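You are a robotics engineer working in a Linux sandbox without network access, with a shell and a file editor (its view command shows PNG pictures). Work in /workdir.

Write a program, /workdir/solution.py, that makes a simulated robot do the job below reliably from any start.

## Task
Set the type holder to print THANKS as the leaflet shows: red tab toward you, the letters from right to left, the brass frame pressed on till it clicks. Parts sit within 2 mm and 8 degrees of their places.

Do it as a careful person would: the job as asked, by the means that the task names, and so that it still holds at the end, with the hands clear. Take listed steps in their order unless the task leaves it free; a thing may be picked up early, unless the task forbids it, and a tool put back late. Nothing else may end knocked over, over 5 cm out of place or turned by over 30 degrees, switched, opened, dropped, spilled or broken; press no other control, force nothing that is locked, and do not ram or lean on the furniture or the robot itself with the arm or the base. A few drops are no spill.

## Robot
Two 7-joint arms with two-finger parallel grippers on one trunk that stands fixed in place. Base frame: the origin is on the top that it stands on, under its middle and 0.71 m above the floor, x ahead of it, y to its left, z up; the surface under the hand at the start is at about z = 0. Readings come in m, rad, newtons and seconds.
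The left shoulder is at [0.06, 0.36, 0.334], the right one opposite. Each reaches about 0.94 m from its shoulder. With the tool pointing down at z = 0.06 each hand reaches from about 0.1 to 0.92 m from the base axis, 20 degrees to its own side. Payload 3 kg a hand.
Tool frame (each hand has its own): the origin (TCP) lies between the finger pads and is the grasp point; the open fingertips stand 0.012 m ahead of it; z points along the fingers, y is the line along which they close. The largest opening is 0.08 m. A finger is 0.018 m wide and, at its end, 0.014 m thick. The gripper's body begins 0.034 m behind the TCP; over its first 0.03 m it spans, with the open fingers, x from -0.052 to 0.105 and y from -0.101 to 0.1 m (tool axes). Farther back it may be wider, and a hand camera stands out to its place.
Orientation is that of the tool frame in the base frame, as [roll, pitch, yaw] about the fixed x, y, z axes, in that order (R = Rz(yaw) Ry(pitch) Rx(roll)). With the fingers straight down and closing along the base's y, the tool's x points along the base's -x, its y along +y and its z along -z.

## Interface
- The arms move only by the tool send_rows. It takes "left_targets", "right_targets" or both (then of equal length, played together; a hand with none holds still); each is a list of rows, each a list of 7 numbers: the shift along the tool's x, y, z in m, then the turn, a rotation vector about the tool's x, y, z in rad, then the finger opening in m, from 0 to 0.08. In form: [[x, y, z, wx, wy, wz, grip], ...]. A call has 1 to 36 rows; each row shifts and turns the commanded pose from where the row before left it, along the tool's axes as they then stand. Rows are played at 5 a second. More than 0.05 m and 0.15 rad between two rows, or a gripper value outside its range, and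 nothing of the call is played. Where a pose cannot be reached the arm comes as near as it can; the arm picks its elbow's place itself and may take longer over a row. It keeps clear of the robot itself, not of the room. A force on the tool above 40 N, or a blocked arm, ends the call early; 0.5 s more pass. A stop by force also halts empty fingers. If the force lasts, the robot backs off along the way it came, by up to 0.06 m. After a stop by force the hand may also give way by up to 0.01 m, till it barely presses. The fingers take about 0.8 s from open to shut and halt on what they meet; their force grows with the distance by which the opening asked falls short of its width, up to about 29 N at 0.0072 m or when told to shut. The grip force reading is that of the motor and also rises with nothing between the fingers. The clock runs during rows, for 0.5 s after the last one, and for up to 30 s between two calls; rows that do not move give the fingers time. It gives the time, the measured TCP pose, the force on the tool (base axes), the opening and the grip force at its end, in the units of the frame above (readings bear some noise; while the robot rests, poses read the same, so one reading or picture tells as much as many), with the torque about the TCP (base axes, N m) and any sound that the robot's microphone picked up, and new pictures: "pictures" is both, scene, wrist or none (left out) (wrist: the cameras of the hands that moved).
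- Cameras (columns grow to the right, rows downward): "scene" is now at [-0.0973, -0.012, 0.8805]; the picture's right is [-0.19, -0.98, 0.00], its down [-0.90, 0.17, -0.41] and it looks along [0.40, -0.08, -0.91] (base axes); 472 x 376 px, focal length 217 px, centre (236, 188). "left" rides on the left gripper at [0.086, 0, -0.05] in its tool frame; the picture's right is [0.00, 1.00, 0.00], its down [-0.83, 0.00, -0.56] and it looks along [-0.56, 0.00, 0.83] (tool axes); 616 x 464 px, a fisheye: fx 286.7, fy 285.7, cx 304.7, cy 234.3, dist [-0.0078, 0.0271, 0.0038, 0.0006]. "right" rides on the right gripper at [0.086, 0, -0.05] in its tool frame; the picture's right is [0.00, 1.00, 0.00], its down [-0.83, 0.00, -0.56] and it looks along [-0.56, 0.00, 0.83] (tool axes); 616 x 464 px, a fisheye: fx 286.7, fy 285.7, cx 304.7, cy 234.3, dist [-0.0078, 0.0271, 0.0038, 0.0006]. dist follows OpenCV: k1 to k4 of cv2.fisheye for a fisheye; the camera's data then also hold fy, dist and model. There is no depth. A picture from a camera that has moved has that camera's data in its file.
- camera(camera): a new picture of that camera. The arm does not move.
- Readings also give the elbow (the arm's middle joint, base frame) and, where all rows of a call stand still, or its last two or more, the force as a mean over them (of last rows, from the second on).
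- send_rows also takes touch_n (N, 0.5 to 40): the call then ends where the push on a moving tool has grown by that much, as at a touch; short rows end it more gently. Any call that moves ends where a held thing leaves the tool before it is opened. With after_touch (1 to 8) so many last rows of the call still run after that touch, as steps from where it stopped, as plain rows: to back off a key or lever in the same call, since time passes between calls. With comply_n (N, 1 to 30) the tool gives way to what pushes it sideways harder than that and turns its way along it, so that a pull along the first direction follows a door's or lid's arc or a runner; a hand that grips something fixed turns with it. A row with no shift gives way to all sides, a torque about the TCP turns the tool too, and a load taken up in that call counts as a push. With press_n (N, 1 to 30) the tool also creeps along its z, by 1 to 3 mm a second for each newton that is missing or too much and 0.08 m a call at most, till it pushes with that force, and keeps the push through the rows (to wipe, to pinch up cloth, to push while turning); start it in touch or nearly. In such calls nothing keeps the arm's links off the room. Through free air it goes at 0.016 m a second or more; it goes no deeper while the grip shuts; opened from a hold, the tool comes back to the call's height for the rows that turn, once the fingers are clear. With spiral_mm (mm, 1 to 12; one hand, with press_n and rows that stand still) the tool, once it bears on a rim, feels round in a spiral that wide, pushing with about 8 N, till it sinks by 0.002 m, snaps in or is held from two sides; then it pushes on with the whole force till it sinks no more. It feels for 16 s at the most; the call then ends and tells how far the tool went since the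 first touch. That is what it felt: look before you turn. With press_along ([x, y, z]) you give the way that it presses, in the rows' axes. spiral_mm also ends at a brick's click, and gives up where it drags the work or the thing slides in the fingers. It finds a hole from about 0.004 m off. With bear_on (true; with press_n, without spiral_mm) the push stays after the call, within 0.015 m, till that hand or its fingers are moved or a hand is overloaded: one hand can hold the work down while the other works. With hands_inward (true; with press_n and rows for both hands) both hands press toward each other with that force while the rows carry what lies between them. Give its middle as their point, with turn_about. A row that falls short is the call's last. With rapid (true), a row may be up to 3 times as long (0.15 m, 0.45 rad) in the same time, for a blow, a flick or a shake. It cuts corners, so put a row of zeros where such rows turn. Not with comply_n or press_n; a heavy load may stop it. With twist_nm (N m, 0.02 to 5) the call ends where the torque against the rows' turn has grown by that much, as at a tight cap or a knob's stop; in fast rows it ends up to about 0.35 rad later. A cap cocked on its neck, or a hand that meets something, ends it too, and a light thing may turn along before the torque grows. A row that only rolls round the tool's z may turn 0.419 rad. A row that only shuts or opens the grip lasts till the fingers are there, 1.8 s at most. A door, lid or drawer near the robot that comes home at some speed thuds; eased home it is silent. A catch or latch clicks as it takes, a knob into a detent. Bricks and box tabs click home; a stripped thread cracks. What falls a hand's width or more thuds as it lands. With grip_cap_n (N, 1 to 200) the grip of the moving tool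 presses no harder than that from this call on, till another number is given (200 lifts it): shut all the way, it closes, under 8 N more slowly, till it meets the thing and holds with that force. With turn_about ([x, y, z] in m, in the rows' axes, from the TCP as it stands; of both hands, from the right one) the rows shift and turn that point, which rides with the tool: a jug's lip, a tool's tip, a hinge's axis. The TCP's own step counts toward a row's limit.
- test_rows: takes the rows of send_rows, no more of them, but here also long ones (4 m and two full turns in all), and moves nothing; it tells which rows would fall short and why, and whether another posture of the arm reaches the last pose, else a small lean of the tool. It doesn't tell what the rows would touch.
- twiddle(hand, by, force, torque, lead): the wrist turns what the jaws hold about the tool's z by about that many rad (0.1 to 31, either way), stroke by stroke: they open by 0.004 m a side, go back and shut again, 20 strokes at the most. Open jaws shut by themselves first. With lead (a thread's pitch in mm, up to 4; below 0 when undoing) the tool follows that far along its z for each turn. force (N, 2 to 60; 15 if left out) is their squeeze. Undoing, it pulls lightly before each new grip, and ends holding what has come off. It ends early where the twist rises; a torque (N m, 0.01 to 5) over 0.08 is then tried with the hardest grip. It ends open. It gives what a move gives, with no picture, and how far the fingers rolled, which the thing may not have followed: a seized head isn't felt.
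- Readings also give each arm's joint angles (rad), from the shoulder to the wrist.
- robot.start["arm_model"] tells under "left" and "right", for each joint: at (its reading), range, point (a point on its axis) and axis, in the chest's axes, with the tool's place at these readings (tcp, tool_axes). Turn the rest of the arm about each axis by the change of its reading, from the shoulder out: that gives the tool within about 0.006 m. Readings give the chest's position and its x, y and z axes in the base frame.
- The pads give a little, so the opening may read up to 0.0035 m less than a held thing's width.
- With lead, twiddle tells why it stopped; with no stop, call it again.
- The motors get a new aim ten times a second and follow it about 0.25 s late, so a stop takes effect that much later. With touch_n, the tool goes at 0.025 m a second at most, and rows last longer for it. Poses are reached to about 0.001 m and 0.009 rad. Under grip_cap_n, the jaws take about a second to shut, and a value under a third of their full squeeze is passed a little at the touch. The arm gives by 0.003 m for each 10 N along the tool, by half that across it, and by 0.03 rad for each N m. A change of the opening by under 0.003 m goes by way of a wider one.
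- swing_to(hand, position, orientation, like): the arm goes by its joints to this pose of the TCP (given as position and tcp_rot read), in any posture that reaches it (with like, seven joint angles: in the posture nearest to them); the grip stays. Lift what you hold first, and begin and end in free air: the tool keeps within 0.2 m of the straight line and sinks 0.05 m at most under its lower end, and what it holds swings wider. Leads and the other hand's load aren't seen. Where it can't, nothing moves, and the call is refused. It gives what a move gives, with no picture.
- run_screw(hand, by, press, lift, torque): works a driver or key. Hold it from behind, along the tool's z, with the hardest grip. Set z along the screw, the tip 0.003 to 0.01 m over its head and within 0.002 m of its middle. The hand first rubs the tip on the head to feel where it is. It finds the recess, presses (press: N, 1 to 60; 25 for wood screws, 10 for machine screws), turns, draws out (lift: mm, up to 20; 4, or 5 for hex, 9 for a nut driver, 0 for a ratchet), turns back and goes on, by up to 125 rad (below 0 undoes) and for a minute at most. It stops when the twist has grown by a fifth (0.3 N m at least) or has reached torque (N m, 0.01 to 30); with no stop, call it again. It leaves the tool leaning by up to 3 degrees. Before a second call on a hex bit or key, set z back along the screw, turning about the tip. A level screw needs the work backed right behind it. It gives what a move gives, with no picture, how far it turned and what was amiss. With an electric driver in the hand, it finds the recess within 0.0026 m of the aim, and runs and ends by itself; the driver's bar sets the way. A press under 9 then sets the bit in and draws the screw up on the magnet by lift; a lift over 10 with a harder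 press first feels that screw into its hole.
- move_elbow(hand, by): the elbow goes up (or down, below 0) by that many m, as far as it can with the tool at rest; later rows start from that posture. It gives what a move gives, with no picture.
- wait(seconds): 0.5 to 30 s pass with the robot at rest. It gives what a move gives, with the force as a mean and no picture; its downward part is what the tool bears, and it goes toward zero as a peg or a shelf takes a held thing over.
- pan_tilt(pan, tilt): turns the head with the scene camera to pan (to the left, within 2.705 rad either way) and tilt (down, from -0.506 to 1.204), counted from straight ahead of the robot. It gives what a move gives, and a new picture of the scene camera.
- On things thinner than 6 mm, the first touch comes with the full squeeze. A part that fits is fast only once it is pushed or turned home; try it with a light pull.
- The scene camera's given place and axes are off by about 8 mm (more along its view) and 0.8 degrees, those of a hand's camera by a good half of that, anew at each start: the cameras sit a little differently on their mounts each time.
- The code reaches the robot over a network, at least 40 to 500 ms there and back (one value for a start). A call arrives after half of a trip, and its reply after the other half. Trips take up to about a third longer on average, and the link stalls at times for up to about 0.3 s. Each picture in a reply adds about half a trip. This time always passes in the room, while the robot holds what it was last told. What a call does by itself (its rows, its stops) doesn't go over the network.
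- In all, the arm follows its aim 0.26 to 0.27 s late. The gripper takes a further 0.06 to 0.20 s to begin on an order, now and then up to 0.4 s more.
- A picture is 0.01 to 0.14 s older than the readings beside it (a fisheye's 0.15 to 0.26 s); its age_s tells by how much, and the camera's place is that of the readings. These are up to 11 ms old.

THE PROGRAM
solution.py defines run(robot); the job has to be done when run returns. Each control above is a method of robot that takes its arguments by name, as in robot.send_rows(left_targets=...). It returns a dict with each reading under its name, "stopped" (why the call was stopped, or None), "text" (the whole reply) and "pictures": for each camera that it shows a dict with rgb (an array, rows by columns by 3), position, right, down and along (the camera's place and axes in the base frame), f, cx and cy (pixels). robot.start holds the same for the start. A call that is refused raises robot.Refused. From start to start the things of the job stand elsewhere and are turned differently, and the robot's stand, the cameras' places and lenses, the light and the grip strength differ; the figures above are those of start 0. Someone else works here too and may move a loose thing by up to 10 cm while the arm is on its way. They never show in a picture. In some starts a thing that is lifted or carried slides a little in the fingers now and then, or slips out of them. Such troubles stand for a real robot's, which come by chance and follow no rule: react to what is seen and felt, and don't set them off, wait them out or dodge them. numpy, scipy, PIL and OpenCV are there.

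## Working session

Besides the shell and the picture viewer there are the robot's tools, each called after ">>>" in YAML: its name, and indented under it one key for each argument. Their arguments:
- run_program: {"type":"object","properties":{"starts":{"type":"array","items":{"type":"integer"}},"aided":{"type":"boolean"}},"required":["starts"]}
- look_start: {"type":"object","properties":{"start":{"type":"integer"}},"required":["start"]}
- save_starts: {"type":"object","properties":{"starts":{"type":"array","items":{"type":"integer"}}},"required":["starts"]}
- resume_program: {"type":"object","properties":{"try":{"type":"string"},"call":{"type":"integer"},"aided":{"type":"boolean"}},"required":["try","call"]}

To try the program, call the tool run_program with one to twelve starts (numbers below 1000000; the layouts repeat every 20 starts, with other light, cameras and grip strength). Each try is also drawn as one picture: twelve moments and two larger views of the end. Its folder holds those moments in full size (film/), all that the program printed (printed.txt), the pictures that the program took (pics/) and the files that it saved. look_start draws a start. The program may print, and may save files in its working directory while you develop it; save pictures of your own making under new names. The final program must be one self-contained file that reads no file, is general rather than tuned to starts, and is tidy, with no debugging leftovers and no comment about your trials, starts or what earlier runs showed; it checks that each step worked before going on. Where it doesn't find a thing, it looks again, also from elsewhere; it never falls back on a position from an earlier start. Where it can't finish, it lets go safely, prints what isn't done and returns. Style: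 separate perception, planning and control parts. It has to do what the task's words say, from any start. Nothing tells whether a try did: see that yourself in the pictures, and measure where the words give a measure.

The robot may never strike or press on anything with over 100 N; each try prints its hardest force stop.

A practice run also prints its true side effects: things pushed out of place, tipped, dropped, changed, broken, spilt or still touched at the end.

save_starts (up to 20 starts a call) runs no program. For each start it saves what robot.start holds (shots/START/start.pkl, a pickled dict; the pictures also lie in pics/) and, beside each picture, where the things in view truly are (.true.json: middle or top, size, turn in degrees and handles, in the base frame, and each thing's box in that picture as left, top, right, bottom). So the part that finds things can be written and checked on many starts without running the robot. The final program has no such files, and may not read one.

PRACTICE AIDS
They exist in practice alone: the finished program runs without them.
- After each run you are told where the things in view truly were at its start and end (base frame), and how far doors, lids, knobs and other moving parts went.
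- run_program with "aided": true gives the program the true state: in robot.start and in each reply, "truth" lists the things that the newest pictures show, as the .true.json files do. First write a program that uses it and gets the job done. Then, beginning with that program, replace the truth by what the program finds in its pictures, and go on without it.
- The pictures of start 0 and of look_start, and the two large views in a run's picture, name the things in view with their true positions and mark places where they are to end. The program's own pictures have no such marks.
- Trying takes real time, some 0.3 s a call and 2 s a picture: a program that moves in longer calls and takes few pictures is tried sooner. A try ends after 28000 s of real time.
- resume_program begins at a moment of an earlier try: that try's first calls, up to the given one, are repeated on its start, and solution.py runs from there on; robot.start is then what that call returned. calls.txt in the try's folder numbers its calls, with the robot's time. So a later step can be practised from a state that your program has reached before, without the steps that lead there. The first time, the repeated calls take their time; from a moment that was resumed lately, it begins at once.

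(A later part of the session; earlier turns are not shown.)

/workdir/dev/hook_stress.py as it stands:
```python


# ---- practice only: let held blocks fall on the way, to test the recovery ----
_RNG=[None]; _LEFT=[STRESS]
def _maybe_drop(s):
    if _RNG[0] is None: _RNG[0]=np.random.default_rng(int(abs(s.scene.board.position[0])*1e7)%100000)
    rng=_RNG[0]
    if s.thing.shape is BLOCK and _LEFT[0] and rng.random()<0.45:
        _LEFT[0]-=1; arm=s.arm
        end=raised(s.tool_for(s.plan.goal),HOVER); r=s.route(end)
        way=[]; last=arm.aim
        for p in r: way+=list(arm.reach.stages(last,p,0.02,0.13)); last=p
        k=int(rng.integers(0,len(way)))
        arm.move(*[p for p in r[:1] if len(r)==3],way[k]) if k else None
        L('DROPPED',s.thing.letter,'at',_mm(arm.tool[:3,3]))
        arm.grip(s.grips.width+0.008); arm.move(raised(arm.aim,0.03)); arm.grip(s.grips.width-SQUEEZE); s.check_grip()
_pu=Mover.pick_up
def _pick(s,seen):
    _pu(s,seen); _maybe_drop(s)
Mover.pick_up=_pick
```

```bash
cd /workdir; ls; wc -l src/*.py; cat build.sh mk.sh mkstress.sh; ls runs | tail -5
```

```text
build.sh
data
dev
last.sh
lg.sh
lib.py
mk.sh
mkdrop.sh
mkstress.sh
mont.py
pics
runs
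shots
solution.py
src
src_bak_027
start0
tab.py
v
   130 src/a_geometry.py
   194 src/b_models.py
   177 src/c_views.py
   125 src/d_fitting.py
   177 src/e_search.py
    48 src/f_stereo.py
   111 src/g_blocks.py
   227 src/h_scene.py
    46 src/hh_tracking.py
    83 src/i_reach.py
   453 src/j_planning.py
   145 src/k_control.py
   203 src/l_handling.py
    72 src/m_survey.py
   153 src/n_job.py
  2344 total
#!/bin/bash
cd /workdir && cat src/*.py > lib.py
#!/bin/bash
cd /workdir && ./build.sh && cat lib.py dev/hook_log.py > solution.py && python -c "import solution" && rm -f log.txt
#!/bin/bash
cd /workdir && ./mk.sh && (echo; echo "STRESS=$1"; cat dev/hook_stress.py) >> solution.py && python -c "import solution" && rm -f log.txt
041_start99
042_start20
042_start21
042_start22
042_start23
```

```bash
cd /workdir; cat src/a_geometry.py src/b_models.py src/c_views.py
```

```text
"""Set the type holder to print THANKS and press the brass frame on.

Parts of the program, in order: geometry, models of the things, perception,
planning, control, and the job itself. Poses are 4 x 4 matrices; lengths are in
metres and angles in radians.
"""
import contextlib
import functools
import itertools
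from dataclasses import dataclass, field, replace

import cv2
import numpy as np
from numpy.lib.stride_tricks import sliding_window_view
from scipy import ndimage
from scipy.linalg import block_diag
from scipy.spatial import ConvexHull, cKDTree
from scipy.spatial.transform import Rotation

# =============================================================================
# Geometry
# =============================================================================
MM = 0.001
DEG = np.pi / 180
UP = np.array([0.0, 0.0, 1.0])
FINGERS_DOWN = np.diag([-1.0, 1.0, -1.0, 1.0])
inverse = np.linalg.inv


def pose(position=(0, 0, 0), axes=None):
    result = np.eye(4)
    result[:3, 3] = position
    if axes is not None:
        result[:3, :3] = axes
    return result


def shift(x=0.0, y=0.0, z=0.0):
    return pose((x, y, z))


def turn(x=0.0, y=0.0, z=0.0):
    return pose(axes=Rotation.from_rotvec((x, y, z)).as_matrix())


def nudge(step):
    """The pose of a shift and a rotation vector, six numbers in all."""
    return shift(*step[:3]) @ turn(*step[3:])


def offset(start, end):
    """The six numbers with start @ nudge(numbers) == end."""
    relative = inverse(start) @ end
    return np.r_[relative[:3, 3], Rotation.from_matrix(relative[:3, :3]).as_rotvec()]


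def transform(by, points):
    """Points moved by a pose; by a stack of poses, one set of points for each."""
    position = by[:3, 3] if by.ndim == 2 else by[:, None, :3, 3]
    return np.asarray(points) @ by[..., :3, :3].swapaxes(-1, -2) + position


def placed(like, position):
    return pose(position, like[:3, :3])


def unit(vectors):
    return vectors / (np.linalg.norm(vectors, axis=-1, keepdims=True) + 1e-12)


def wrap(angle):
    return (angle + np.pi) % (2 * np.pi) - np.pi


def distance(a, b):
    return float(np.linalg.norm(a[:3, 3] - b[:3, 3]))


def tilt_of(thing):
    return np.arccos(np.clip(thing[..., 2, 2], -1, 1))


def yaw_of(thing):
    """The turn about the vertical that is left once the tilt is taken out."""
    return np.arctan2(thing[..., 1, 0] - thing[..., 0, 1], thing[..., 0, 0] + thing[..., 1, 1])


def raised(thing, by):
    return shift(z=by) @ thing


def tool_pose(position, yaw=0.0, pitch=0.0):
    """Fingers down; a positive pitch raises the camera's side of the hand."""
    return pose(position) @ turn(z=yaw) @ FINGERS_DOWN @ turn(y=pitch)


def box(x, y, z):
    """A box from its three ranges in mm; one number stands for a centred size."""
    ranges = [(-r / 2, r / 2) if np.isscalar(r) else r for r in (x, y, z)]
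    return np.array(ranges, float).T * MM


def corners(solid):
    return np.array(list(itertools.product(*solid.T)))


def surface_points(solid, spacing):
    counts = np.ceil((solid[1] - solid[0]) / spacing).astype(int) + 1
    axes = [np.linspace(low, high, count) for low, high, count in zip(*solid, counts)]
    points = np.stack(np.meshgrid(*axes, indexing="ij"), -1).reshape(-1, 3)
    return points[(np.isclose(points, solid[0]) | np.isclose(points, solid[1])).any(1)]


def hidden_by(solids, points, eye):
    """Whether one of the boxes cuts the line from each point to the eye."""
    rays = eye - points
    rays = np.where(np.abs(rays) < 1e-9, 1e-9, rays)[:, None]
    first = (solids[:, 0] - points[:, None]) / rays
    second = (solids[:, 1] - points[:, None]) / rays
    enters = np.minimum(first, second).max(2)
    leaves = np.maximum(first, second).min(2)
    return ((enters < leaves) & (leaves > 0) & (enters < 1)).any(1)


def gap_to(solids, points):
    """The distance from each point to the nearest of the boxes."""
    outside = np.maximum(solids[:, 0] - points[:, None], points[:, None] - solids[:, 1])
    return np.linalg.norm(np.maximum(outside, 0), axis=2).min(1)


# =============================================================================
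# Models of the things
# =============================================================================
WORD = "THANKS"
HALF_TURN_LETTERS = ("H", "N", "S")
STROKE_WIDTH = 2.7 * MM
# Centre lines of the mirrored letters as seen from above, as x, y, x, y ... in mm.
STROKES = {
    "T": [(-5.7, 6.8, 5.7, 6.8), (0, 6.8, 0, -6.8)],
    "H": [(-5.7, 6.8, -5.7, -6.8), (5.7, 6.8, 5.7, -6.8), (-5.7, 0, 5.7, 0)],
    "A": [(-5.7, -6.8, 0, 6.8, 5.7, -6.8), (-3.9, -2.7, 3.9, -2.7)],
    "N": [(-5.7, 6.8, -5.7, -6.8, 5.7, 6.8, 5.7, -6.8)],
    "K": [(5.7, 6.8, 5.7, -6.8), (5.7, -1.6, -4.8, 6.8), (1.8, 1.2, -5.7, -6.8)],
    "S": [(-5.1, 4.9, -2.9, 6.4, -0.4, 6.8, 3.3, 6.1, 5.2, 4.1, 4.0, 1.4,
           -4.0, -1.4, -5.2, -4.1, -3.3, -6.1, 0.4, -6.8, 2.9, -6.4, 5.1, -4.9)],
    "E": [(-5.7, 6.8, 5.7, 6.8, 5.7, -6.8, -5.7, -6.8), (5.7, 0, -3.4, 0)],
    "L": [(5.7, 6.8, 5.7, -6.8, -5.7, -6.8)],
}
LETTER_LEVEL = 15 * MM
BLOCK_WIDTH = 19.8 * MM
POCKET_PITCH = 23.4
POCKET_DEPTH = 12 * MM
BOARD_HEIGHT = 12 * MM
HOLDER_HEIGHT = 22 * MM
WINDOW_HALF = 10.9 * MM


@dataclass
class Edges:
    """Points on a thing's edges, with the way each edge runs and faces."""

    points: np.ndarray
    along: np.ndarray
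    outward: np.ndarray

    def __getitem__(self, chosen):
        return Edges(self.points[chosen], self.along[chosen], self.outward[chosen])

    def __add__(self, other):
        return Edges(*(np.vstack(pair) for pair in zip(vars(self).values(), vars(other).values())))


def edges_of(solids, spacing):
    """The edges of the union of boxes, leaving out joints within a flat face."""
    found = []
    for solid, axis in itertools.product(solids, range(3)):
        along, first, second = np.roll(np.eye(3), -axis, axis=0)
        length = solid[1, axis] - solid[0, axis]
        count = int(round(length / spacing))
        quadrants = np.array([a * first + b * second for a in (-1, 1) for b in (-1, 1)])
        for corner in corners(solid)[corners(solid)[:, axis] == solid[0, axis]]:
            for index in range(count):
                point = corner + along * length * (index + 0.5) / count
                filled = gap_to(solids, point + 1e-5 * quadrants) == 0
                if filled.sum() in (1, 3):
                    found.append([point, along, unit(-quadrants[filled].sum(0))])
    return Edges(*np.array(found).swapaxes(0, 1))


def stroke_segments(letter):
    lines = [np.reshape(line, (-1, 2)) * MM for line in STROKES[letter]]
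    return np.vstack([np.stack([line[:-1], line[1:]], 1) for line in lines])


def gap_to_strokes(letter, points):
    starts, ends = stroke_segments(letter).swapaxes(0, 1)
    spans, relative = ends - starts, points[..., None, :2] - starts
    share = np.clip((relative * spans).sum(-1) / (spans ** 2).sum(-1), 0, 1)
    return np.linalg.norm(relative - share[..., None] * spans, axis=-1).min(-1) - STROKE_WIDTH / 2


def letter_edges(letter):
    found = []
    for start, end in stroke_segments(letter):
        along = np.r_[unit(end - start), 0]
        shares = np.linspace(0, 1, 1 + int(round(np.linalg.norm(end - start) / (1.5 * MM))))
        for share, side in itertools.product(shares, (-1, 1)):
            outward = side * np.cross(UP, along)
            middle = np.r_[start + share * (end - start), LETTER_LEVEL]
            found.append([middle + outward * STROKE_WIDTH / 2, along, outward])
    edges = Edges(*np.array(found).swapaxes(0, 1))
    return edges[gap_to_strokes(letter, edges.points + MM * edges.outward) > 0.9 * MM]


@dataclass(eq=False)
class Shape:
    """A kind of thing: its boxes, and the edges by which it is seen."""

    name: str
    solids: np.ndarray
    edges: Edges = None

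    def __post_init__(self):
        self.solids = np.array(self.solids)
        self.corners = np.vstack([corners(solid) for solid in self.solids])
        self.skin = np.vstack([surface_points(solid, 1.4 * MM) for solid in self.solids])
        if self.edges is None:
            self.edges = edges_of(self.solids, 4 * MM)


def make_block():
    """Foot, neck and letter; the origin is the middle of the foot's top."""
    wood = np.array([box(19.8, 25.8, (-12, -0.4)), box(19.8, 19.8, (-0.4, 13.1))])
    plate = edges_of(np.array([box(19, 19, (13, 14))]), 3 * MM)
    return Shape("block", [*wood, box(13, 15, (13, 16))],
                 edges_of(wood, 3 * MM) + plate[plate.points[:, 2] > 13.9 * MM])


def make_holder():
    """The origin is the middle of the top; x runs toward the first letter."""
    body = np.array([box(160, 48, (-22, 0))])
    edges = edges_of(body, 5 * MM)
    for index in range(len(WORD)):
        hollow = box(20.7, 26.8, (-12, 0)) + pocket(index)[:3, 3]
        rim = edges_of(hollow[None], 4 * MM)
        edges += Edges(rim.points, rim.along, -rim.outward)
    return Shape("holder", [*body, box(30, (-34, -24), (-22, -16))],
                 edges[edges.points[:, 2] == 0])


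def make_frame():
    """The origin is the middle of the top."""
    body = np.array([box(166, 54, (-14.5, 0))])
    window = edges_of(np.array([box(138.8, 2 * WINDOW_HALF / MM, (-2.5, 0))]), 4 * MM)
    window = window[window.points[:, 2] == 0]
    return Shape("frame", body,
                 edges_of(body, 5 * MM) + Edges(window.points, window.along, -window.outward))


def make_board():
    body = np.array([box(260, 290, (-12, 0))])
    return Shape("board", body, edges_of(body, 8 * MM))


def pocket(index):
    """The pose of a seated block in the holder's frame."""
    return shift(x=((len(WORD) - 1) / 2 - index) * POCKET_PITCH * MM)


BLOCK, HOLDER, FRAME, BOARD = make_block(), make_holder(), make_frame(), make_board()
LETTER_EDGES = {letter: letter_edges(letter) for letter in STROKES}
WOOD_SPOTS = np.vstack([surface_points(solid, 20 * MM) for solid in
                        (box(20, 14, (-8, -4)), box(10, 26, (-8, -4)), box(10, 14, (-12, -12)),
                         box(20, 10, (3, 8)), box(10, 20, (4, 9)))])
LETTER_SPOTS = surface_points(box(10, 12, (16, 16)), 4 * MM)
FRAME_SEAT = shift(z=2.5 * MM)
USUAL_HEIGHT = {BOARD: BOARD_HEIGHT, HOLDER: BOARD_HEIGHT + HOLDER_HEIGHT, FRAME: BOARD_HEIGHT + 14.5 * MM}


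@dataclass(eq=False)
class Thing:
    shape: Shape
    pose: np.ndarray
    letter: str = None

    @property
    def position(self):
        return self.pose[:3, 3]

    @property
    def bottom(self):
        return transform(self.pose, self.shape.corners)[:, 2].min()

    @property
    def skin(self):
        return transform(self.pose, self.shape.skin)

    def at(self, new_pose):
        return Thing(self.shape, new_pose, self.letter)

    def gap_to(self, points):
        return gap_to(self.shape.solids, transform(inverse(self.pose), points))

    def hides(self, points, eye):
        inward = inverse(self.pose)
        shrunk = self.shape.solids + np.array([[0.1 * MM], [-0.1 * MM]])
        return hidden_by(shrunk, transform(inward, points), transform(inward, eye))


def finger_solids(gap):
    half = gap / MM / 2
    one = np.array([box(18, (half, half + 14.3), (-4, 12.5)),
                    box(19, (half + 2, half + 17.5), (-8, -4)),
                    box(19, (half + 3, half + 21), (-12, -8)),
                    box(21, (half + 9, half + 27), (-34, -12))])
    return np.vstack([one, np.sort(one * (1, -1, 1), axis=1)])


HAND_SOLIDS = np.array([box(42, 202, (-44, -34)), box(64, 202, (-100, -44)),
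                        box((-52, -30), 44, (-75, -42)), box((30, 97), 50, (-70, -40)),
                        box((97, 107), 50, (-70, -48))])
WRIST_SOLIDS = np.array([box(110, 110, (-150, -100)), box(190, 190, (-300, -150))])


# =============================================================================
# Perception: pictures
# =============================================================================
def ramp(values, zero, one):
    return np.clip((values - zero) / (one - zero), 0, 1)


def sample(image, pixels, how=cv2.INTER_LINEAR):
    """The image's values at an array of pixels of any shape; zero outside of it."""
    flat = np.asarray(pixels, np.float32).reshape(-1, 2)
    rows = np.pad(flat, ((0, 256 - len(flat) % 256), (0, 0))).reshape(-1, 256, 2)
    values = cv2.remap(image, rows, None, how).reshape(-1, *image.shape[2:])
    return values[:len(flat)].reshape(pixels.shape[:-1] + image.shape[2:])


def camera_pose(picture):
    left, _, right = np.linalg.svd(np.c_[picture["right"], picture["down"], picture["along"]])
    return pose(picture["position"], left @ right)


RED, WOOD, BRASS, DARK = range(4)


def colour_cues(rgb):
    """How red, wooden, brassy and dark grey each pixel is against the table's grey."""
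    logs = np.log(cv2.GaussianBlur(rgb.astype(np.float32), (0, 0), 0.6) + 4)
    tones = np.dstack([logs[..., 0] - logs[..., 1], logs[..., 1] - logs[..., 2], logs[..., 1]])
    bright = tones[::4, ::4].reshape(-1, 3)
    bright = bright[bright[:, 2] > np.percentile(bright[:, 2], 35)]
    grey = np.array([0.0, 0.02, 0.0])
    for radius in (0.2, 0.14, 0.08):
        near = np.hypot(*(bright - grey)[:, :2].T) < radius
        grey = np.median(bright[near], 0) if near.any() else grey
    red, yellow, light = np.moveaxis(tones - grey.astype(np.float32), 2, 0)
    brass = ramp(yellow, 0.45, 0.62) * ramp(red, 0.55, 0.42)
    return np.dstack([
        ramp(red - 0.7 * np.maximum(yellow, 0), 0.1, 0.7),
        ramp(red, 0.04, 0.15) * ramp(yellow, 0.08, 0.22) * ramp(red, 0.55, 0.4) * (1 - brass),
        brass,
        ramp(light, -0.2, -0.5) * ramp(np.hypot(red, yellow), 0.25, 0.12)])


class Lens:
    """A hand's fisheye camera; mount is its pose in the tool's frame."""

    def __init__(self, picture, tool):
        self.focal = np.array([picture["f"], picture["fy"]])
        self.centre = np.array([picture["cx"], picture["cy"]])
        self.distortion = np.array(picture["dist"], float)
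        self.size = picture["rgb"].shape[1::-1]
        self.given_mount = self.mount = inverse(tool) @ camera_pose(picture)
        self.calibrated = False

    def project(self, points):
        radius = np.hypot(points[..., 0], points[..., 1]) + 1e-12
        angle = np.arctan2(radius, points[..., 2])
        bent = angle * np.polyval([*self.distortion[::-1], 1], angle ** 2)
        return points[..., :2] * (bent / radius)[..., None] * self.focal + self.centre

    def derivative(self, points):
        """How each point's pixel moves with the point: n x 3 x 2."""
        step = 0.01 * MM
        moved = self.project(points[:, None] + step * np.eye(3))
        return (moved - self.project(points)[:, None]) / step

    def open_part(self, gap):
        """The pixels that show the room and not the gripper or the lens's rim."""
        coarse = 4
        columns, rows = (np.arange(0, length, coarse) + (coarse - 1) / 2 for length in self.size)
        bent = (np.dstack(np.meshgrid(columns, rows)) - self.centre) / self.focal
        angles = np.linspace(0, np.pi / 2, 90)
        table = angles * np.polyval([*self.distortion[::-1], 1], angles ** 2)
        angle = np.interp(np.linalg.norm(bent, axis=2), table, angles)
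        rays = np.dstack([unit(bent) * np.sin(angle)[..., None], np.cos(angle)]).reshape(-1, 3)
        padding = (1.5 if self.calibrated else 4) * MM * np.array([[-1], [1]])
        solids = np.vstack([finger_solids(gap), HAND_SOLIDS[:2]]) + padding
        hidden = hidden_by(solids, transform(self.mount, rays), self.mount[:3, 3])
        shown = ~hidden.reshape(angle.shape) & (angle < 63 * DEG)
        shown = cv2.resize(shown.astype(np.float32), self.size, interpolation=cv2.INTER_NEAREST)
        return cv2.erode(shown, np.ones((7, 7)), borderValue=0)


class View:
    """A picture from a hand's camera, with the tool's pose as it was taken."""

    def __init__(self, lens, rgb, tool, gap):
        self.lens, self.tool, self.gap = lens, tool, gap
        self.rgb = rgb.astype(np.float32)
        self.cues = colour_cues(rgb)
        self.update()

    def update(self):
        """To be called when the lens's mount has been corrected."""
        self.shown = self.lens.open_part(self.gap)

    @property
    def camera(self):
        return self.tool @ self.lens.mount

    @property
    def eye(self):
        return self.camera[:3, 3]

    def project(self, points):
        return self.lens.project(transform(inverse(self.camera), points))

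    def sees(self, points, others=()):
        seen = sample(self.shown, self.project(points)) > 0.5
        for other in others:
            seen &= ~other.hides(points, self.eye)
        return seen

    def pixels_of(self, grid, height):
        """The pixel of each cell of a level grid."""
        return grid.refine(self.project(grid.knots(height)))


class Grid:
    """Square cells on a level plane; rows run along x and columns along y."""

    KNOT = 7

    def __init__(self, middle, half_size, cell):
        self.cell = cell
        self.shape = tuple(2 * np.round(np.broadcast_to(half_size, 2) / cell).astype(int) + 1)
        self.origin = np.array(middle[:2]) - (np.array(self.shape) - 1) / 2 * cell

    def index(self, points):
        return np.round((points[..., :2] - self.origin) / self.cell).astype(int)

    def place(self, index, height=0.0):
        level = self.origin + np.asarray(index) * self.cell
        return np.concatenate([level, np.zeros_like(level[..., :1]) + height], -1)

    def cells(self, height=0.0):
        return self.place(np.moveaxis(np.indices(self.shape), 0, -1), height)

    def highest(self, points):
        """The height of the highest of the points in each cell."""
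        heights, index = np.zeros(self.shape, np.float32), self.index(points)
        inside = self.holds(index)
        np.maximum.at(heights, tuple(index[inside].T), points[inside, 2])
        return heights

    def read(self, layer, points):
        index = np.clip(self.index(points), 0, np.array(self.shape) - 1)
        return layer[index[..., 0], index[..., 1]]

    def grown(self, layer, radius):
        size = 2 * int(round(radius / self.cell)) + 1
        shape = cv2.MORPH_RECT if size <= 3 else cv2.MORPH_ELLIPSE
        return cv2.dilate(layer, cv2.getStructuringElement(shape, (size, size)))

    def holds(self, index):
        return ((index >= 0) & (index < self.shape)).all(-1)

    def knots(self, height):
        counts = np.array(self.shape) // self.KNOT + 2
        return self.place(np.moveaxis(np.indices(counts), 0, -1) * self.KNOT, height)

    def refine(self, at_knots):
        """Values at the knots, interpolated for every cell."""
        fine = cv2.resize(at_knots.astype(np.float32), None, fx=self.KNOT, fy=self.KNOT)
        skip = self.KNOT // 2
        return np.ascontiguousarray(fine[skip:skip + self.shape[0], skip:skip + self.shape[1]])


def mean_cues(views, grid, height):
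    """The colour cues on a level plane, as a mean over the views that show it."""
    total, count = 0, 0
    for view in views:
        pixels = view.pixels_of(grid, height)
        shown = sample(view.shown, pixels)[..., None]
        total, count = total + shown * sample(view.cues, pixels), count + shown
    return total / np.maximum(count, 1)
```

```bash
cd /workdir; cat src/d_fitting.py src/e_search.py src/f_stereo.py src/g_blocks.py
```

```text
# =============================================================================
# Perception: fitting a model's edges to pictures
# =============================================================================
EDGE_CONTRAST = 0.035
PIXEL_NOISE = 1.5


def spread(level, height, tilt, yaw):
    """How far off a pose may be, in mm and degrees along the base's axes."""
    return np.r_[np.array([level, level, height]) * MM, np.array([tilt, tilt, yaw]) * DEG]


LOOSE, RESTING = spread(10, 10, 20, 20), spread(10, 0.1, 0.05, 10)


def moved(thing_pose, step):
    """The pose shifted along and turned about the base's axes, about its own origin."""
    return placed(turn(*step[3:]) @ thing_pose, thing_pose[:3, 3] + step[:3])


def visible_edges(thing, view, others=()):
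    """The edges that the view shows, in the thing's own frame."""
    edges = thing.shape.edges
    edges = edges[~thing.hides(transform(thing.pose, edges.points), view.eye)]
    eye = transform(inverse(thing.pose), view.eye)
    if thing.shape is BLOCK and thing.letter and unit(eye - LETTER_LEVEL * UP)[2] > 0.45:
        # The outline of a raised letter is its foot on the near side, its top on the far.
        raised = LETTER_EDGES[thing.letter]
        lift = -MM * np.tanh(8 * raised.outward @ unit(eye))
        edges += Edges(raised.points + lift[:, None] * UP, raised.along, raised.outward)
    return edges[view.sees(transform(thing.pose, edges.points), others)]


def edge_offsets(view, pixels, normals, reach, darker):
    """How far along its normal the picture's edge lies from each pixel, and its contrast."""
    steps = np.arange(-reach - 1, reach + 1.01, 0.5)
    line = pixels[:, None] + steps[:, None] * normals[:, None]
    aside = 1.2 * (normals[:, ::-1] * (1, -1))[:, None]
    profile = sum(sample(view.rgb, line + k * aside, cv2.INTER_CUBIC) for k in (-1, 0, 1)) / 3
    change = profile[:, 2:] - profile[:, :-2]
    strength = np.linalg.norm(change, axis=2) * ~(darker[:, None] & (change.sum(2) > 0))
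    steps, rows = steps[1:-1], np.arange(len(pixels))
    peaks = (strength[:, 1:-1] >= strength[:, :-2]) & (strength[:, 1:-1] >= strength[:, 2:])
    favoured = strength[:, 1:-1] * peaks * np.exp(-(steps[1:-1] / reach) ** 2)
    best = favoured.argmax(1) + 1
    before, peak, after = (strength[rows, best + k] for k in (-1, 0, 1))
    fraction = 0.5 * (before - after) / np.minimum(before - 2 * peak + after, -1e-6)
    brightness = np.linalg.norm(profile[rows, best + 1], axis=1) + 40
    return steps[best] + 0.5 * np.clip(fraction, -0.5, 0.5), peak * favoured.any(1) / brightness


class Matches:
    """Where a view shows the edges of a thing, searched near where they should be."""

    def __init__(self, thing, view, reach, others=()):
        edges = visible_edges(thing, view, others)
        seen_from = inverse(view.camera) @ thing.pose
        points = transform(seen_from, edges.points)
        rates = view.lens.derivative(points)
        along, outward = (np.einsum("ni,nij->nj", way @ seen_from[:3, :3].T, rates)
                          for way in (edges.along, edges.outward * (1, 1, 0)))
        normals = unit(along[:, ::-1] * (1, -1))
        self.normals = np.where((normals * outward).sum(1, keepdims=True) < 0, -normals, normals)
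        self.view, self.points = view, edges.points
        self.offsets = self.contrast = np.zeros(len(points))
        pixels = view.lens.project(points)
        pocket_rim = (np.abs(edges.points[:, :2]) < (75 * MM, 20 * MM)).all(1)
        darker = pocket_rim & (thing.shape is HOLDER)
        for other in others if darker.any() else ():
            darker &= other.gap_to(transform(thing.pose, edges.points)) > 2 * MM
        if len(points):
            self.offsets, self.contrast = edge_offsets(view, pixels, self.normals, reach, darker)
        self.targets = pixels + self.offsets[:, None] * self.normals

    def equations(self, thing_pose, tolerance):
        """Weighted misses in pixels, and their rates with the thing's and the camera's pose."""
        camera = self.view.camera
        world = transform(thing_pose, self.points)
        local = transform(inverse(camera), world)
        misses = ((self.targets - self.view.lens.project(local)) * self.normals).sum(1)
        rate = np.einsum("nij,nj->ni", self.view.lens.derivative(local), self.normals)
        world_rate = rate @ camera[:3, :3].T
        rates = np.c_[world_rate, np.cross(world - thing_pose[:3, 3], world_rate),
                      -rate, -np.cross(local, rate)]
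        trust = ramp(self.contrast, 0.5 * EDGE_CONTRAST, 3 * EDGE_CONTRAST)
        weights = np.sqrt(trust / (1 + (misses / tolerance) ** 2)) / PIXEL_NOISE
        return misses * weights, rates * weights[:, None]


def solve(thing_pose, matches, tolerance, anchor, prior, lens=None):
    """The pose that best meets the matches; with a lens, its mount is corrected too."""
    for _ in range(3):
        misses, rates = zip(*(match.equations(thing_pose, tolerance) for match in matches))
        misses, rates = np.concatenate(misses), np.vstack(rates)
        back = np.r_[anchor[:3, 3] - thing_pose[:3, 3],
                     Rotation.from_matrix(anchor[:3, :3] @ thing_pose[:3, :3].T).as_rotvec()]
        holds = prior if prior.ndim == 2 else np.diag(1 / prior)
        if lens:
            back = np.r_[back, offset(lens.mount, lens.given_mount)]
            holds = block_diag(holds, np.diag(1 / spread(5, 6, 0.7, 0.7)))
        step = np.linalg.lstsq(np.vstack([rates[:, :len(back)], holds]),
                               np.r_[misses, holds @ back], rcond=None)[0]
        thing_pose = moved(thing_pose, step[:6])
        if lens:
            lens.mount = lens.mount @ nudge(step[6:])
    return thing_pose


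def fit(thing, views, prior=LOOSE, others=(), reaches=(4, 3, 2, 2), anchor=None):
    """The thing, moved till its edges lie on those in the pictures."""
    anchor = thing.pose if anchor is None else anchor
    for reach in reaches:
        matches = [Matches(thing, view, reach, others) for view in views]
        thing = thing.at(solve(thing.pose, matches, reach / 4, anchor, prior))
    return thing


def agreement(thing, views, others=()):
    """The share of the thing's edges that the pictures show where they should be."""
    matches = [Matches(thing, view, 2, others) for view in views]
    hits = np.concatenate([ramp(match.contrast, 0.5 * EDGE_CONTRAST, 1.5 * EDGE_CONTRAST)
                           * ramp(np.abs(match.offsets), 1.5, 0.6) for match in matches])
    return hits.sum() / max(len(hits), 40)


# =============================================================================
# Perception: searching for things
# =============================================================================
# Level regions (x, y in mm) of each large thing: the cue that they should show, its weight,
# the outer box and the inner box that is left out.
COLOUR_PATTERNS = {
    "holder": [(DARK, 1.0, (156, 44), (140, 24)), (DARK, -0.6, (190, 78), (170, 58)),
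               (RED, 0.7, (28, (-35, -25)), None)],
    "frame": [(BRASS, 1.0, (164, 52), (140, 23)), (BRASS, -0.5, (130, 14), None),
              (BRASS, -1.0, (196, 84), (176, 64))],
    "board": [(WOOD, 1.0, (256, 286), (200, 230)), (WOOD, -1.0, (300, 330), (266, 296))],
}


def match_colours(shape, cues, grid, height, count=1):
    """The level poses at which the cues look most like the shape."""
    reach = np.linalg.norm(shape.corners[:, :2], axis=1).max() + 30 * MM
    cells = Grid((0, 0), reach, grid.cell).cells()

    def inside(points, sizes):
        solid = box(*sizes, 1)
        return ((points >= solid[0]) & (points <= solid[1])).all(-1)

    best, best_yaw = np.full(grid.shape, -np.inf), np.zeros(grid.shape)
    for yaw in np.arange(0, 360 if shape is HOLDER else 180, 4) * DEG:
        points, kernels = transform(turn(z=-yaw), cells), {}
        for cue, weight, outer, inner in COLOUR_PATTERNS[shape.name]:
            region = inside(points, outer) & ~(inside(points, inner) if inner else np.False_)
            kernels[cue] = kernels.get(cue, 0) + weight * region / region.sum()
        score = sum(cv2.filter2D(cues[..., cue], -1, kernel, borderType=cv2.BORDER_CONSTANT)
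                    for cue, kernel in kernels.items())
        best_yaw, best = np.where(score > best, yaw, best_yaw), np.maximum(score, best)
    peaks = np.argwhere((best == ndimage.maximum_filter(best, int(0.08 / grid.cell))) & (best > 0.3))
    peaks = sorted(map(tuple, peaks), key=lambda peak: -best[peak])[:count]
    return [pose(grid.place(peak, height)) @ turn(z=best_yaw[peak]) for peak in peaks]


def edge_field(image):
    """Each cell's edge as a complex number: strength up to 1, and twice its direction."""
    image = cv2.GaussianBlur(image, (0, 0), 0.7)
    change = (cv2.Sobel(image, -1, 1, 0) * 1j + cv2.Sobel(image, -1, 0, 1)) / 8
    squared = (change ** 2).sum(2) / (np.linalg.norm(image, axis=2) + 40) ** 2
    return -squared / (np.abs(squared) + EDGE_CONTRAST ** 2)


class Patch:
    """What a view shows round a point, laid on the level plane through that point."""

    def __init__(self, view, centre, radius, span, cell):
        self.eye, self.centre = view.eye, centre
        self.lean = (centre - self.eye)[:2] / (self.eye[2] - centre[2])
        self.steps = int(np.ceil(span / cell))
        self.grid = Grid(centre, radius * (1 + np.abs(self.lean)) + span + 4 * cell, cell)
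        pixels = view.pixels_of(self.grid, centre[2])
        shown, cues = sample(view.shown, pixels), sample(view.cues, pixels)
        edges = edge_field(sample(view.rgb, pixels, cv2.INTER_CUBIC))
        layers = np.stack([edges, cues[..., WOOD] + cues[..., BRASS] - 1, cues[..., RED]]) * shown
        self.windows = sliding_window_view(layers.astype(np.complex64),
                                           (2 * self.steps + 1,) * 2, axis=(1, 2))

    def lay(self, points):
        rays = points - self.eye
        return (self.eye + rays * (self.centre[2] - self.eye[2]) / rays[:, 2:])[:, :2]

    def gather(self, layer, points, weights):
        index = np.clip(self.grid.index(self.lay(points)) - self.steps,
                        0, np.array(self.windows.shape[1:3]) - 1)
        return np.tensordot(weights.astype(np.complex64), self.windows[layer, index[:, 0], index[:, 1]], 1).real

    def scores(self, thing):
        """How well the thing meets the patch, for each level shift."""
        edges = thing.shape.edges
        points = transform(thing.pose, edges.points)
        seen = ~thing.hides(points, self.eye)
        points, along = points[seen], edges.along[seen] @ thing.pose[:3, :3].T
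        run = (self.lay(points + MM * along) - self.lay(points)) @ (1, 1j)
        score = self.gather(0, points, np.conj(run ** 2) / (np.abs(run) + 1e-9)) / np.abs(run).sum()
        if thing.shape is BLOCK:
            for layer, weight, spots in ((1, 0.6, WOOD_SPOTS), (2, 0.5, LETTER_SPOTS)):
                points = transform(thing.pose, spots)
                points = points[~thing.hides(points, self.eye)]
                score += self.gather(layer, points, np.full(len(points), weight / len(spots)))
        return score


def sweep(shape, turns, centre, views, span, lifts=(0,), cell=1.25 * MM):
    """The best place near centre for each of the turns: (score, thing), best first."""
    radius = np.linalg.norm(shape.corners, axis=1).max()
    slack = np.abs(lifts).max()
    patches = [Patch(view, centre, radius, span + slack, cell) for view in views]
    steps = int(span / cell)
    starts = [[np.clip(np.round(lift * patch.lean / cell).astype(int) + patch.steps - steps,
                       0, 2 * (patch.steps - steps)) for patch in patches] for lift in lifts]
    results = []
    for turned in turns:
        thing = Thing(shape, placed(turned, centre))
        maps = [patch.scores(thing) for patch in patches]
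        total = np.array([sum(scores[i:i + 2 * steps + 1, j:j + 2 * steps + 1]
                              for scores, (i, j) in zip(maps, row)) for row in starts])
        total[np.add(lifts, thing.bottom) < -3 * MM] = -np.inf
        level, i, j = np.unravel_index(total.argmax(), total.shape)
        step = shift((i - steps) * cell, (j - steps) * cell, lifts[level])
        results.append((total[level, i, j] / len(views), thing.at(step @ thing.pose)))
    return sorted(results, key=lambda result: -result[0])


def snap(thing, views, span=12 * MM, yaws=(0,), lifts=(0,)):
    """The thing at the place nearby where its edges are met best."""
    turns = [turn(z=yaw * DEG) @ thing.pose for yaw in yaws]
    return thing.at(sweep(thing.shape, turns, thing.position, views, span, lifts)[0][1].pose)


def showing(thing, views, share=0.6):
    points = transform(thing.pose, thing.shape.edges.points)
    return [view for view in views if view.sees(points).mean() > share]


def calibrate(lens, holder, views):
    """Correct the camera's mount from views of the holder; whether they all agree afterwards."""
    usable = showing(holder, views, 0.4)
    holder = snap(holder, usable, yaws=range(-4, 5, 2))
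    guesses = [snap(holder, [view], 36 * MM, (-1.5, 0, 1.5)) for view in usable]
    anchor, prior = holder.pose, LOOSE
    for stage, reach in enumerate((3, 4, 3, 2, 2, 2, 2)):
        matches = [Matches(guess, view, reach) for guess, view in zip(guesses, usable)]
        holder = holder.at(solve(holder.pose, matches, reach / 4 if stage else 10, anchor, prior, lens))
        guesses = [holder] * len(usable)
        if stage == 3 and tilt_of(holder.pose) < 1.5 * DEG:
            # A level holder stands on the table or on the board, which tells its height exactly.
            floor = BOARD_HEIGHT * (holder.position[2] > HOLDER_HEIGHT + BOARD_HEIGHT / 2)
            anchor = placed(holder.pose, [*holder.position[:2], floor + HOLDER_HEIGHT])
            prior = spread(10, 0.05, 20, 20)
    scores = [agreement(holder, [view]) for view in usable]
    lens.calibrated = len(usable) >= 5 and min(scores) > 0.6 * max(scores) and max(scores) > 0.5
    if not lens.calibrated:
        lens.mount = lens.given_mount
    for view in views:
        view.update()
    return lens.calibrated


def colour_guesses(shape, views, grid, count=1):
    """Poses in which the shape, lying as usual, would best explain the colours on the grid."""
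    height = USUAL_HEIGHT[shape]
    return match_colours(shape, mean_cues(views, grid, height), grid, height, count)


def leaning_guesses(brassy_points, views):
    """Poses for a frame that has fallen anyhow: along the points, and rolled about that line."""
    if len(brassy_points) < 200:
        return []
    points = brassy_points[np.linalg.norm(brassy_points - np.median(brassy_points, 0), axis=1) < 0.11]
    along = np.linalg.svd(points - points.mean(0), full_matrices=False)[2][0]
    across = unit(np.cross(UP, along))
    lengthwise = pose(points.mean(0), np.c_[along, across, np.cross(along, across)])
    turns = [lengthwise @ turn(0, pitch * DEG, yaw * DEG) @ turn(x=roll * DEG)
             for pitch, yaw in itertools.product((-2.5, 0, 2.5), repeat=2) for roll in range(0, 360, 10)]
    usable = showing(Thing(FRAME, lengthwise), views, 0.3)
    found = sweep(FRAME, turns, points.mean(0), usable, 18 * MM, np.arange(-16, 17, 2) * MM, 2 * MM)
    return [thing.pose for _, thing in found[:4]]


def find_large(shape, guesses, views, others=()):
    """(score, thing) for the holder, the frame or the board near one of the guesses."""
    found = [(0, None)]
    for guess in guesses:
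        usable = showing(Thing(shape, guess), views, 0.3)
        level = pose([*guess[:2, 3], USUAL_HEIGHT[shape]]) @ turn(z=yaw_of(guess))
        lies = [(1.0, level, RESTING, (0,)), (0.9, guess, LOOSE, np.arange(-15, 16, 3) * MM)]
        for likelihood, start, prior, lifts in lies[:1 + (shape is not BOARD)] if usable else ():
            near = snap(Thing(shape, start), usable, 8 * MM, range(-4, 5, 2), lifts)
            fitted = fit(near, usable, prior, others, (5, 5, 4, 3, 2, 2))
            floats = fitted.bottom > BOARD_HEIGHT + 3 * MM and shape is HOLDER
            found.append((likelihood * agreement(fitted, usable, others) * (not floats), fitted))
    return max(found, key=lambda pair: pair[0])


# =============================================================================
# Perception: heights from several views
# =============================================================================
def fine_detail(view):
    """The picture's brightness without its soft shadows, and where it is shown."""
    light = np.log(view.rgb @ np.float32([0.25, 0.35, 0.4]) + 30)
    detail = cv2.GaussianBlur(light, (0, 0), 0.6) - cv2.GaussianBlur(light, (0, 0), 2.5)
    return np.dstack([detail, cv2.erode(view.shown, np.ones((5, 5)))])


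def shared_edges(views, details, grid, height):
    """For each cell of a level plane, how well the views agree on an edge there."""
    total = energy = count = 0
    for view, detail in zip(views, details):
        light, shown = cv2.split(sample(detail, view.pixels_of(grid, height)))
        slope = np.stack([cv2.Sobel(light, -1, 1, 0), cv2.Sobel(light, -1, 0, 1)]) / 8
        slope *= shown / (cv2.magnitude(*slope) + 0.02)
        total, energy, count = total + slope, energy + (slope ** 2).sum(0), count + shown
    shared = ((total ** 2).sum(0) - energy) / np.maximum(count * (count - 1), 1)
    shared, energy = (cv2.GaussianBlur(layer, (0, 0), 1.2)
                      for layer in (shared, energy / np.maximum(count, 1)))
    return shared / (energy + 0.06) - 1.2 / np.maximum(count, 1) ** 1.5


def edge_points(views, grid, heights):
    """Points in the room at which the views agree on an edge, and their colour cues."""
    details = [fine_detail(view) for view in views]
    scores = np.array([shared_edges(views, details, grid, height) for height in heights])
    peaks = (scores > 0.4) & (scores == ndimage.maximum_filter1d(scores, 5, axis=0))
    level, *index = np.nonzero(peaks)
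    beside = np.max([scores[(np.clip(level + k, 0, len(heights) - 1), *index)] for k in (-3, 3)], 0)
    points, scores = grid.place(np.transpose(index), heights[level][:, None]), scores[peaks]

    # A pixel shows one point only: keep those that are the best along most of their rays.
    wins = votes = cues = 0
    for view in views:
        pixels = view.project(points)
        seen = sample(view.shown, pixels) > 0.5
        columns, rows = np.clip(np.round(pixels).astype(int), 0, np.array(view.lens.size) - 1).T
        best = np.zeros(view.shown.shape, np.float32)
        np.maximum.at(best, (rows, columns), scores)
        best = cv2.dilate(best, np.ones((3, 3)))
        wins, votes = wins + seen * (scores > best[rows, columns] - 0.12), votes + seen
        cues = cues + seen[:, None] * view.cues[rows, columns]
    kept = (wins > 0.55 * votes) & (scores > beside + 0.2)
    return points[kept], cues[kept] / votes[kept, None]


# =============================================================================
# Perception: letter blocks
# =============================================================================
def turns_of(tilts, ways, yaw_step, yaw_range=360):
    """Turns of a block: tipped by each tilt about each level way of its own, then yawed."""
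    return [turn(z=yaw * DEG) @ turn(*(tilt * DEG * np.array([np.cos(way * DEG), np.sin(way * DEG)])))
            for tilt in tilts for way in ways for yaw in range(0, yaw_range, yaw_step)]


UPRIGHT_TURNS = turns_of([0], [0], 10, 180)
RESTING_TURNS = (UPRIGHT_TURNS + turns_of([90], [90], 10) + turns_of([103], [0], 10)
                 + turns_of([180], [0], 10, 180) + turns_of([30], [0, 45, 90, 135], 20))
OTHER_TURNS = turns_of([45, 65, 90, 120, 150], [0, 45, 90, 135], 20)
SMALL_TURNS = [turn(*(np.array(angles) * DEG)) for angles in itertools.product((-9, 0, 9), repeat=3)]
FACE = Grid((0, 0), 9 * MM, 0.75 * MM).cells(LETTER_LEVEL)
FACE_PRINTS = {(letter, quarter): np.rot90(ramp(gap_to_strokes(letter, FACE), 1.2 * MM, -0.6 * MM), quarter)
               for letter in STROKES for quarter in range(4)}


def read_letter(block, views, others=()):
    """The block with its letter, turned to suit it, and how sure that is (None if unseen)."""
    points = transform(block.pose, FACE)
    total = weights = 0
    for view in views:
        eye = transform(inverse(block.pose), view.eye) - LETTER_LEVEL * UP
        if unit(eye)[2] > 0.4:
            seen = view.sees(points.reshape(-1, 3), others).reshape(FACE.shape[:2])
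            weight = seen * (unit(eye)[2] ** 3 / (eye @ eye))
            total = total + weight * sample(view.cues[..., RED].copy(), view.project(points))
            weights = weights + weight
    if np.mean(weights > 0) < 0.8:
        return block, None
    red = (total / (weights + 1e-9))[weights > 0]
    scores = {key: unit(red - red.mean()) @ unit(face[weights > 0] - face[weights > 0].mean())
              for key, face in FACE_PRINTS.items()}
    letter, quarter = max(scores, key=scores.get)
    score = scores[letter, quarter] * ramp(red.std(), 0.05, 0.15)
    # The face of a lying block is often partly covered, which makes one letter look like another.
    if score < (0.65 if tilt_of(block.pose) < 55 * DEG else 0.86):
        return Thing(BLOCK, block.pose), score
    return Thing(BLOCK, block.pose @ turn(z=quarter * np.pi / 2), letter), score


def block_score(block, views, others=()):
    """How well edges and colours of the pictures bear the block out, up to 1."""
    points = transform(block.pose, WOOD_SPOTS)
    cues = np.vstack([sample(view.cues, view.project(points[view.sees(points, [block, *others])]))
                      for view in views])
    wooden = np.minimum(cues[:, WOOD] + cues[:, BRASS], 1).mean() if len(cues) else 1
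    return agreement(block, views, others) * ramp(wooden, 0.3, 0.9)


def refine_block(block, views, others=(), prior=LOOSE):
    """(score, block) with the edges fitted and the letter read where it shows."""
    block = fit(block, views, prior, others, (3, 2, 2))
    block, sureness = read_letter(block, views, others)
    block = fit(block, views, prior, others, (3, 2, 2))
    block, sureness = read_letter(block, views, others)
    factor = 0.9 if sureness is None else 0.6 + 0.4 * ramp(sureness, 0.3, 0.85)
    return block_score(block, views, others) * factor, block


def nearest_views(point, views, count):
    around = point + corners(box(24, 24, 20))
    usable = [view for view in views if view.sees(around).mean() > 0.8]
    return sorted(usable, key=lambda view: np.linalg.norm(view.eye - point))[:count]


def find_block(near, views, others=(), span=12 * MM):
    """(score, block) for the block that best explains the pictures near a point."""
    views = nearest_views(near, views, 6)
    best = (0, None)
    if len(views) < 2:
        return best
    lifts = np.arange(-12, 12.1, 2.5) * MM
    for turns, count, enough in ((UPRIGHT_TURNS, 1, 0.6), (RESTING_TURNS, 5, 0.6), (OTHER_TURNS, 4, 0)):
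        tried = []
        for _, guess in sweep(BLOCK, turns, near, views, span, lifts):
            if len(tried) < count and all(turn_between(guess, other) > 25 * DEG for other in tried):
                tried.append(guess)
        for guess in tried:
            closer = [small @ guess.pose for small in SMALL_TURNS]
            guess = sweep(BLOCK, closer, guess.position, views, 3 * MM, lifts[3:-3])[0][1]
            best = max(best, refine_block(guess, views, others), key=lambda pair: pair[0])
        if best[0] > enough and (turns is not UPRIGHT_TURNS or best[1].letter):
            break
    return best


def turn_between(first, second):
    """The angle between two things that look the same after a half turn."""
    return min(np.linalg.norm(offset(first.pose, second.pose @ turn(z=half))[3:]) for half in (0, np.pi))


def block_seeds(points, cues, views, grid, taken):
    """Places that may hold a block, likeliest first: raised warm edges, or wood off the board.

    taken holds the heights of what is known already.
    """
    warm = (cues[:, RED] + cues[:, WOOD] > 0.35) & (points[:, 2] > 15 * MM) & (points[:, 2] < 70 * MM)
    top = grid.highest(points[warm])
    wood = (mean_cues(views, grid, 12 * MM)[..., WOOD] > 0.7) & (grid.grown(taken, 4 * MM) == 0)
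    raised, heights, wood = (cv2.GaussianBlur(layer.astype(np.float32), (0, 0), 7 * MM / grid.cell)
                             for layer in (top > 0, top, wood))
    strength = raised + 0.5 * wood
    peaks = (strength == ndimage.maximum_filter(strength, int(16 * MM / grid.cell))) & (strength > 0.06)
    level = np.where(raised > 0.03, heights / (raised + 1e-9) - 10 * MM, 0)
    order = sorted(map(tuple, np.argwhere(peaks)), key=lambda peak: -strength[peak])
    return np.reshape([grid.place(peak, max(level[peak], 13 * MM)) for peak in order], (-1, 3))
```

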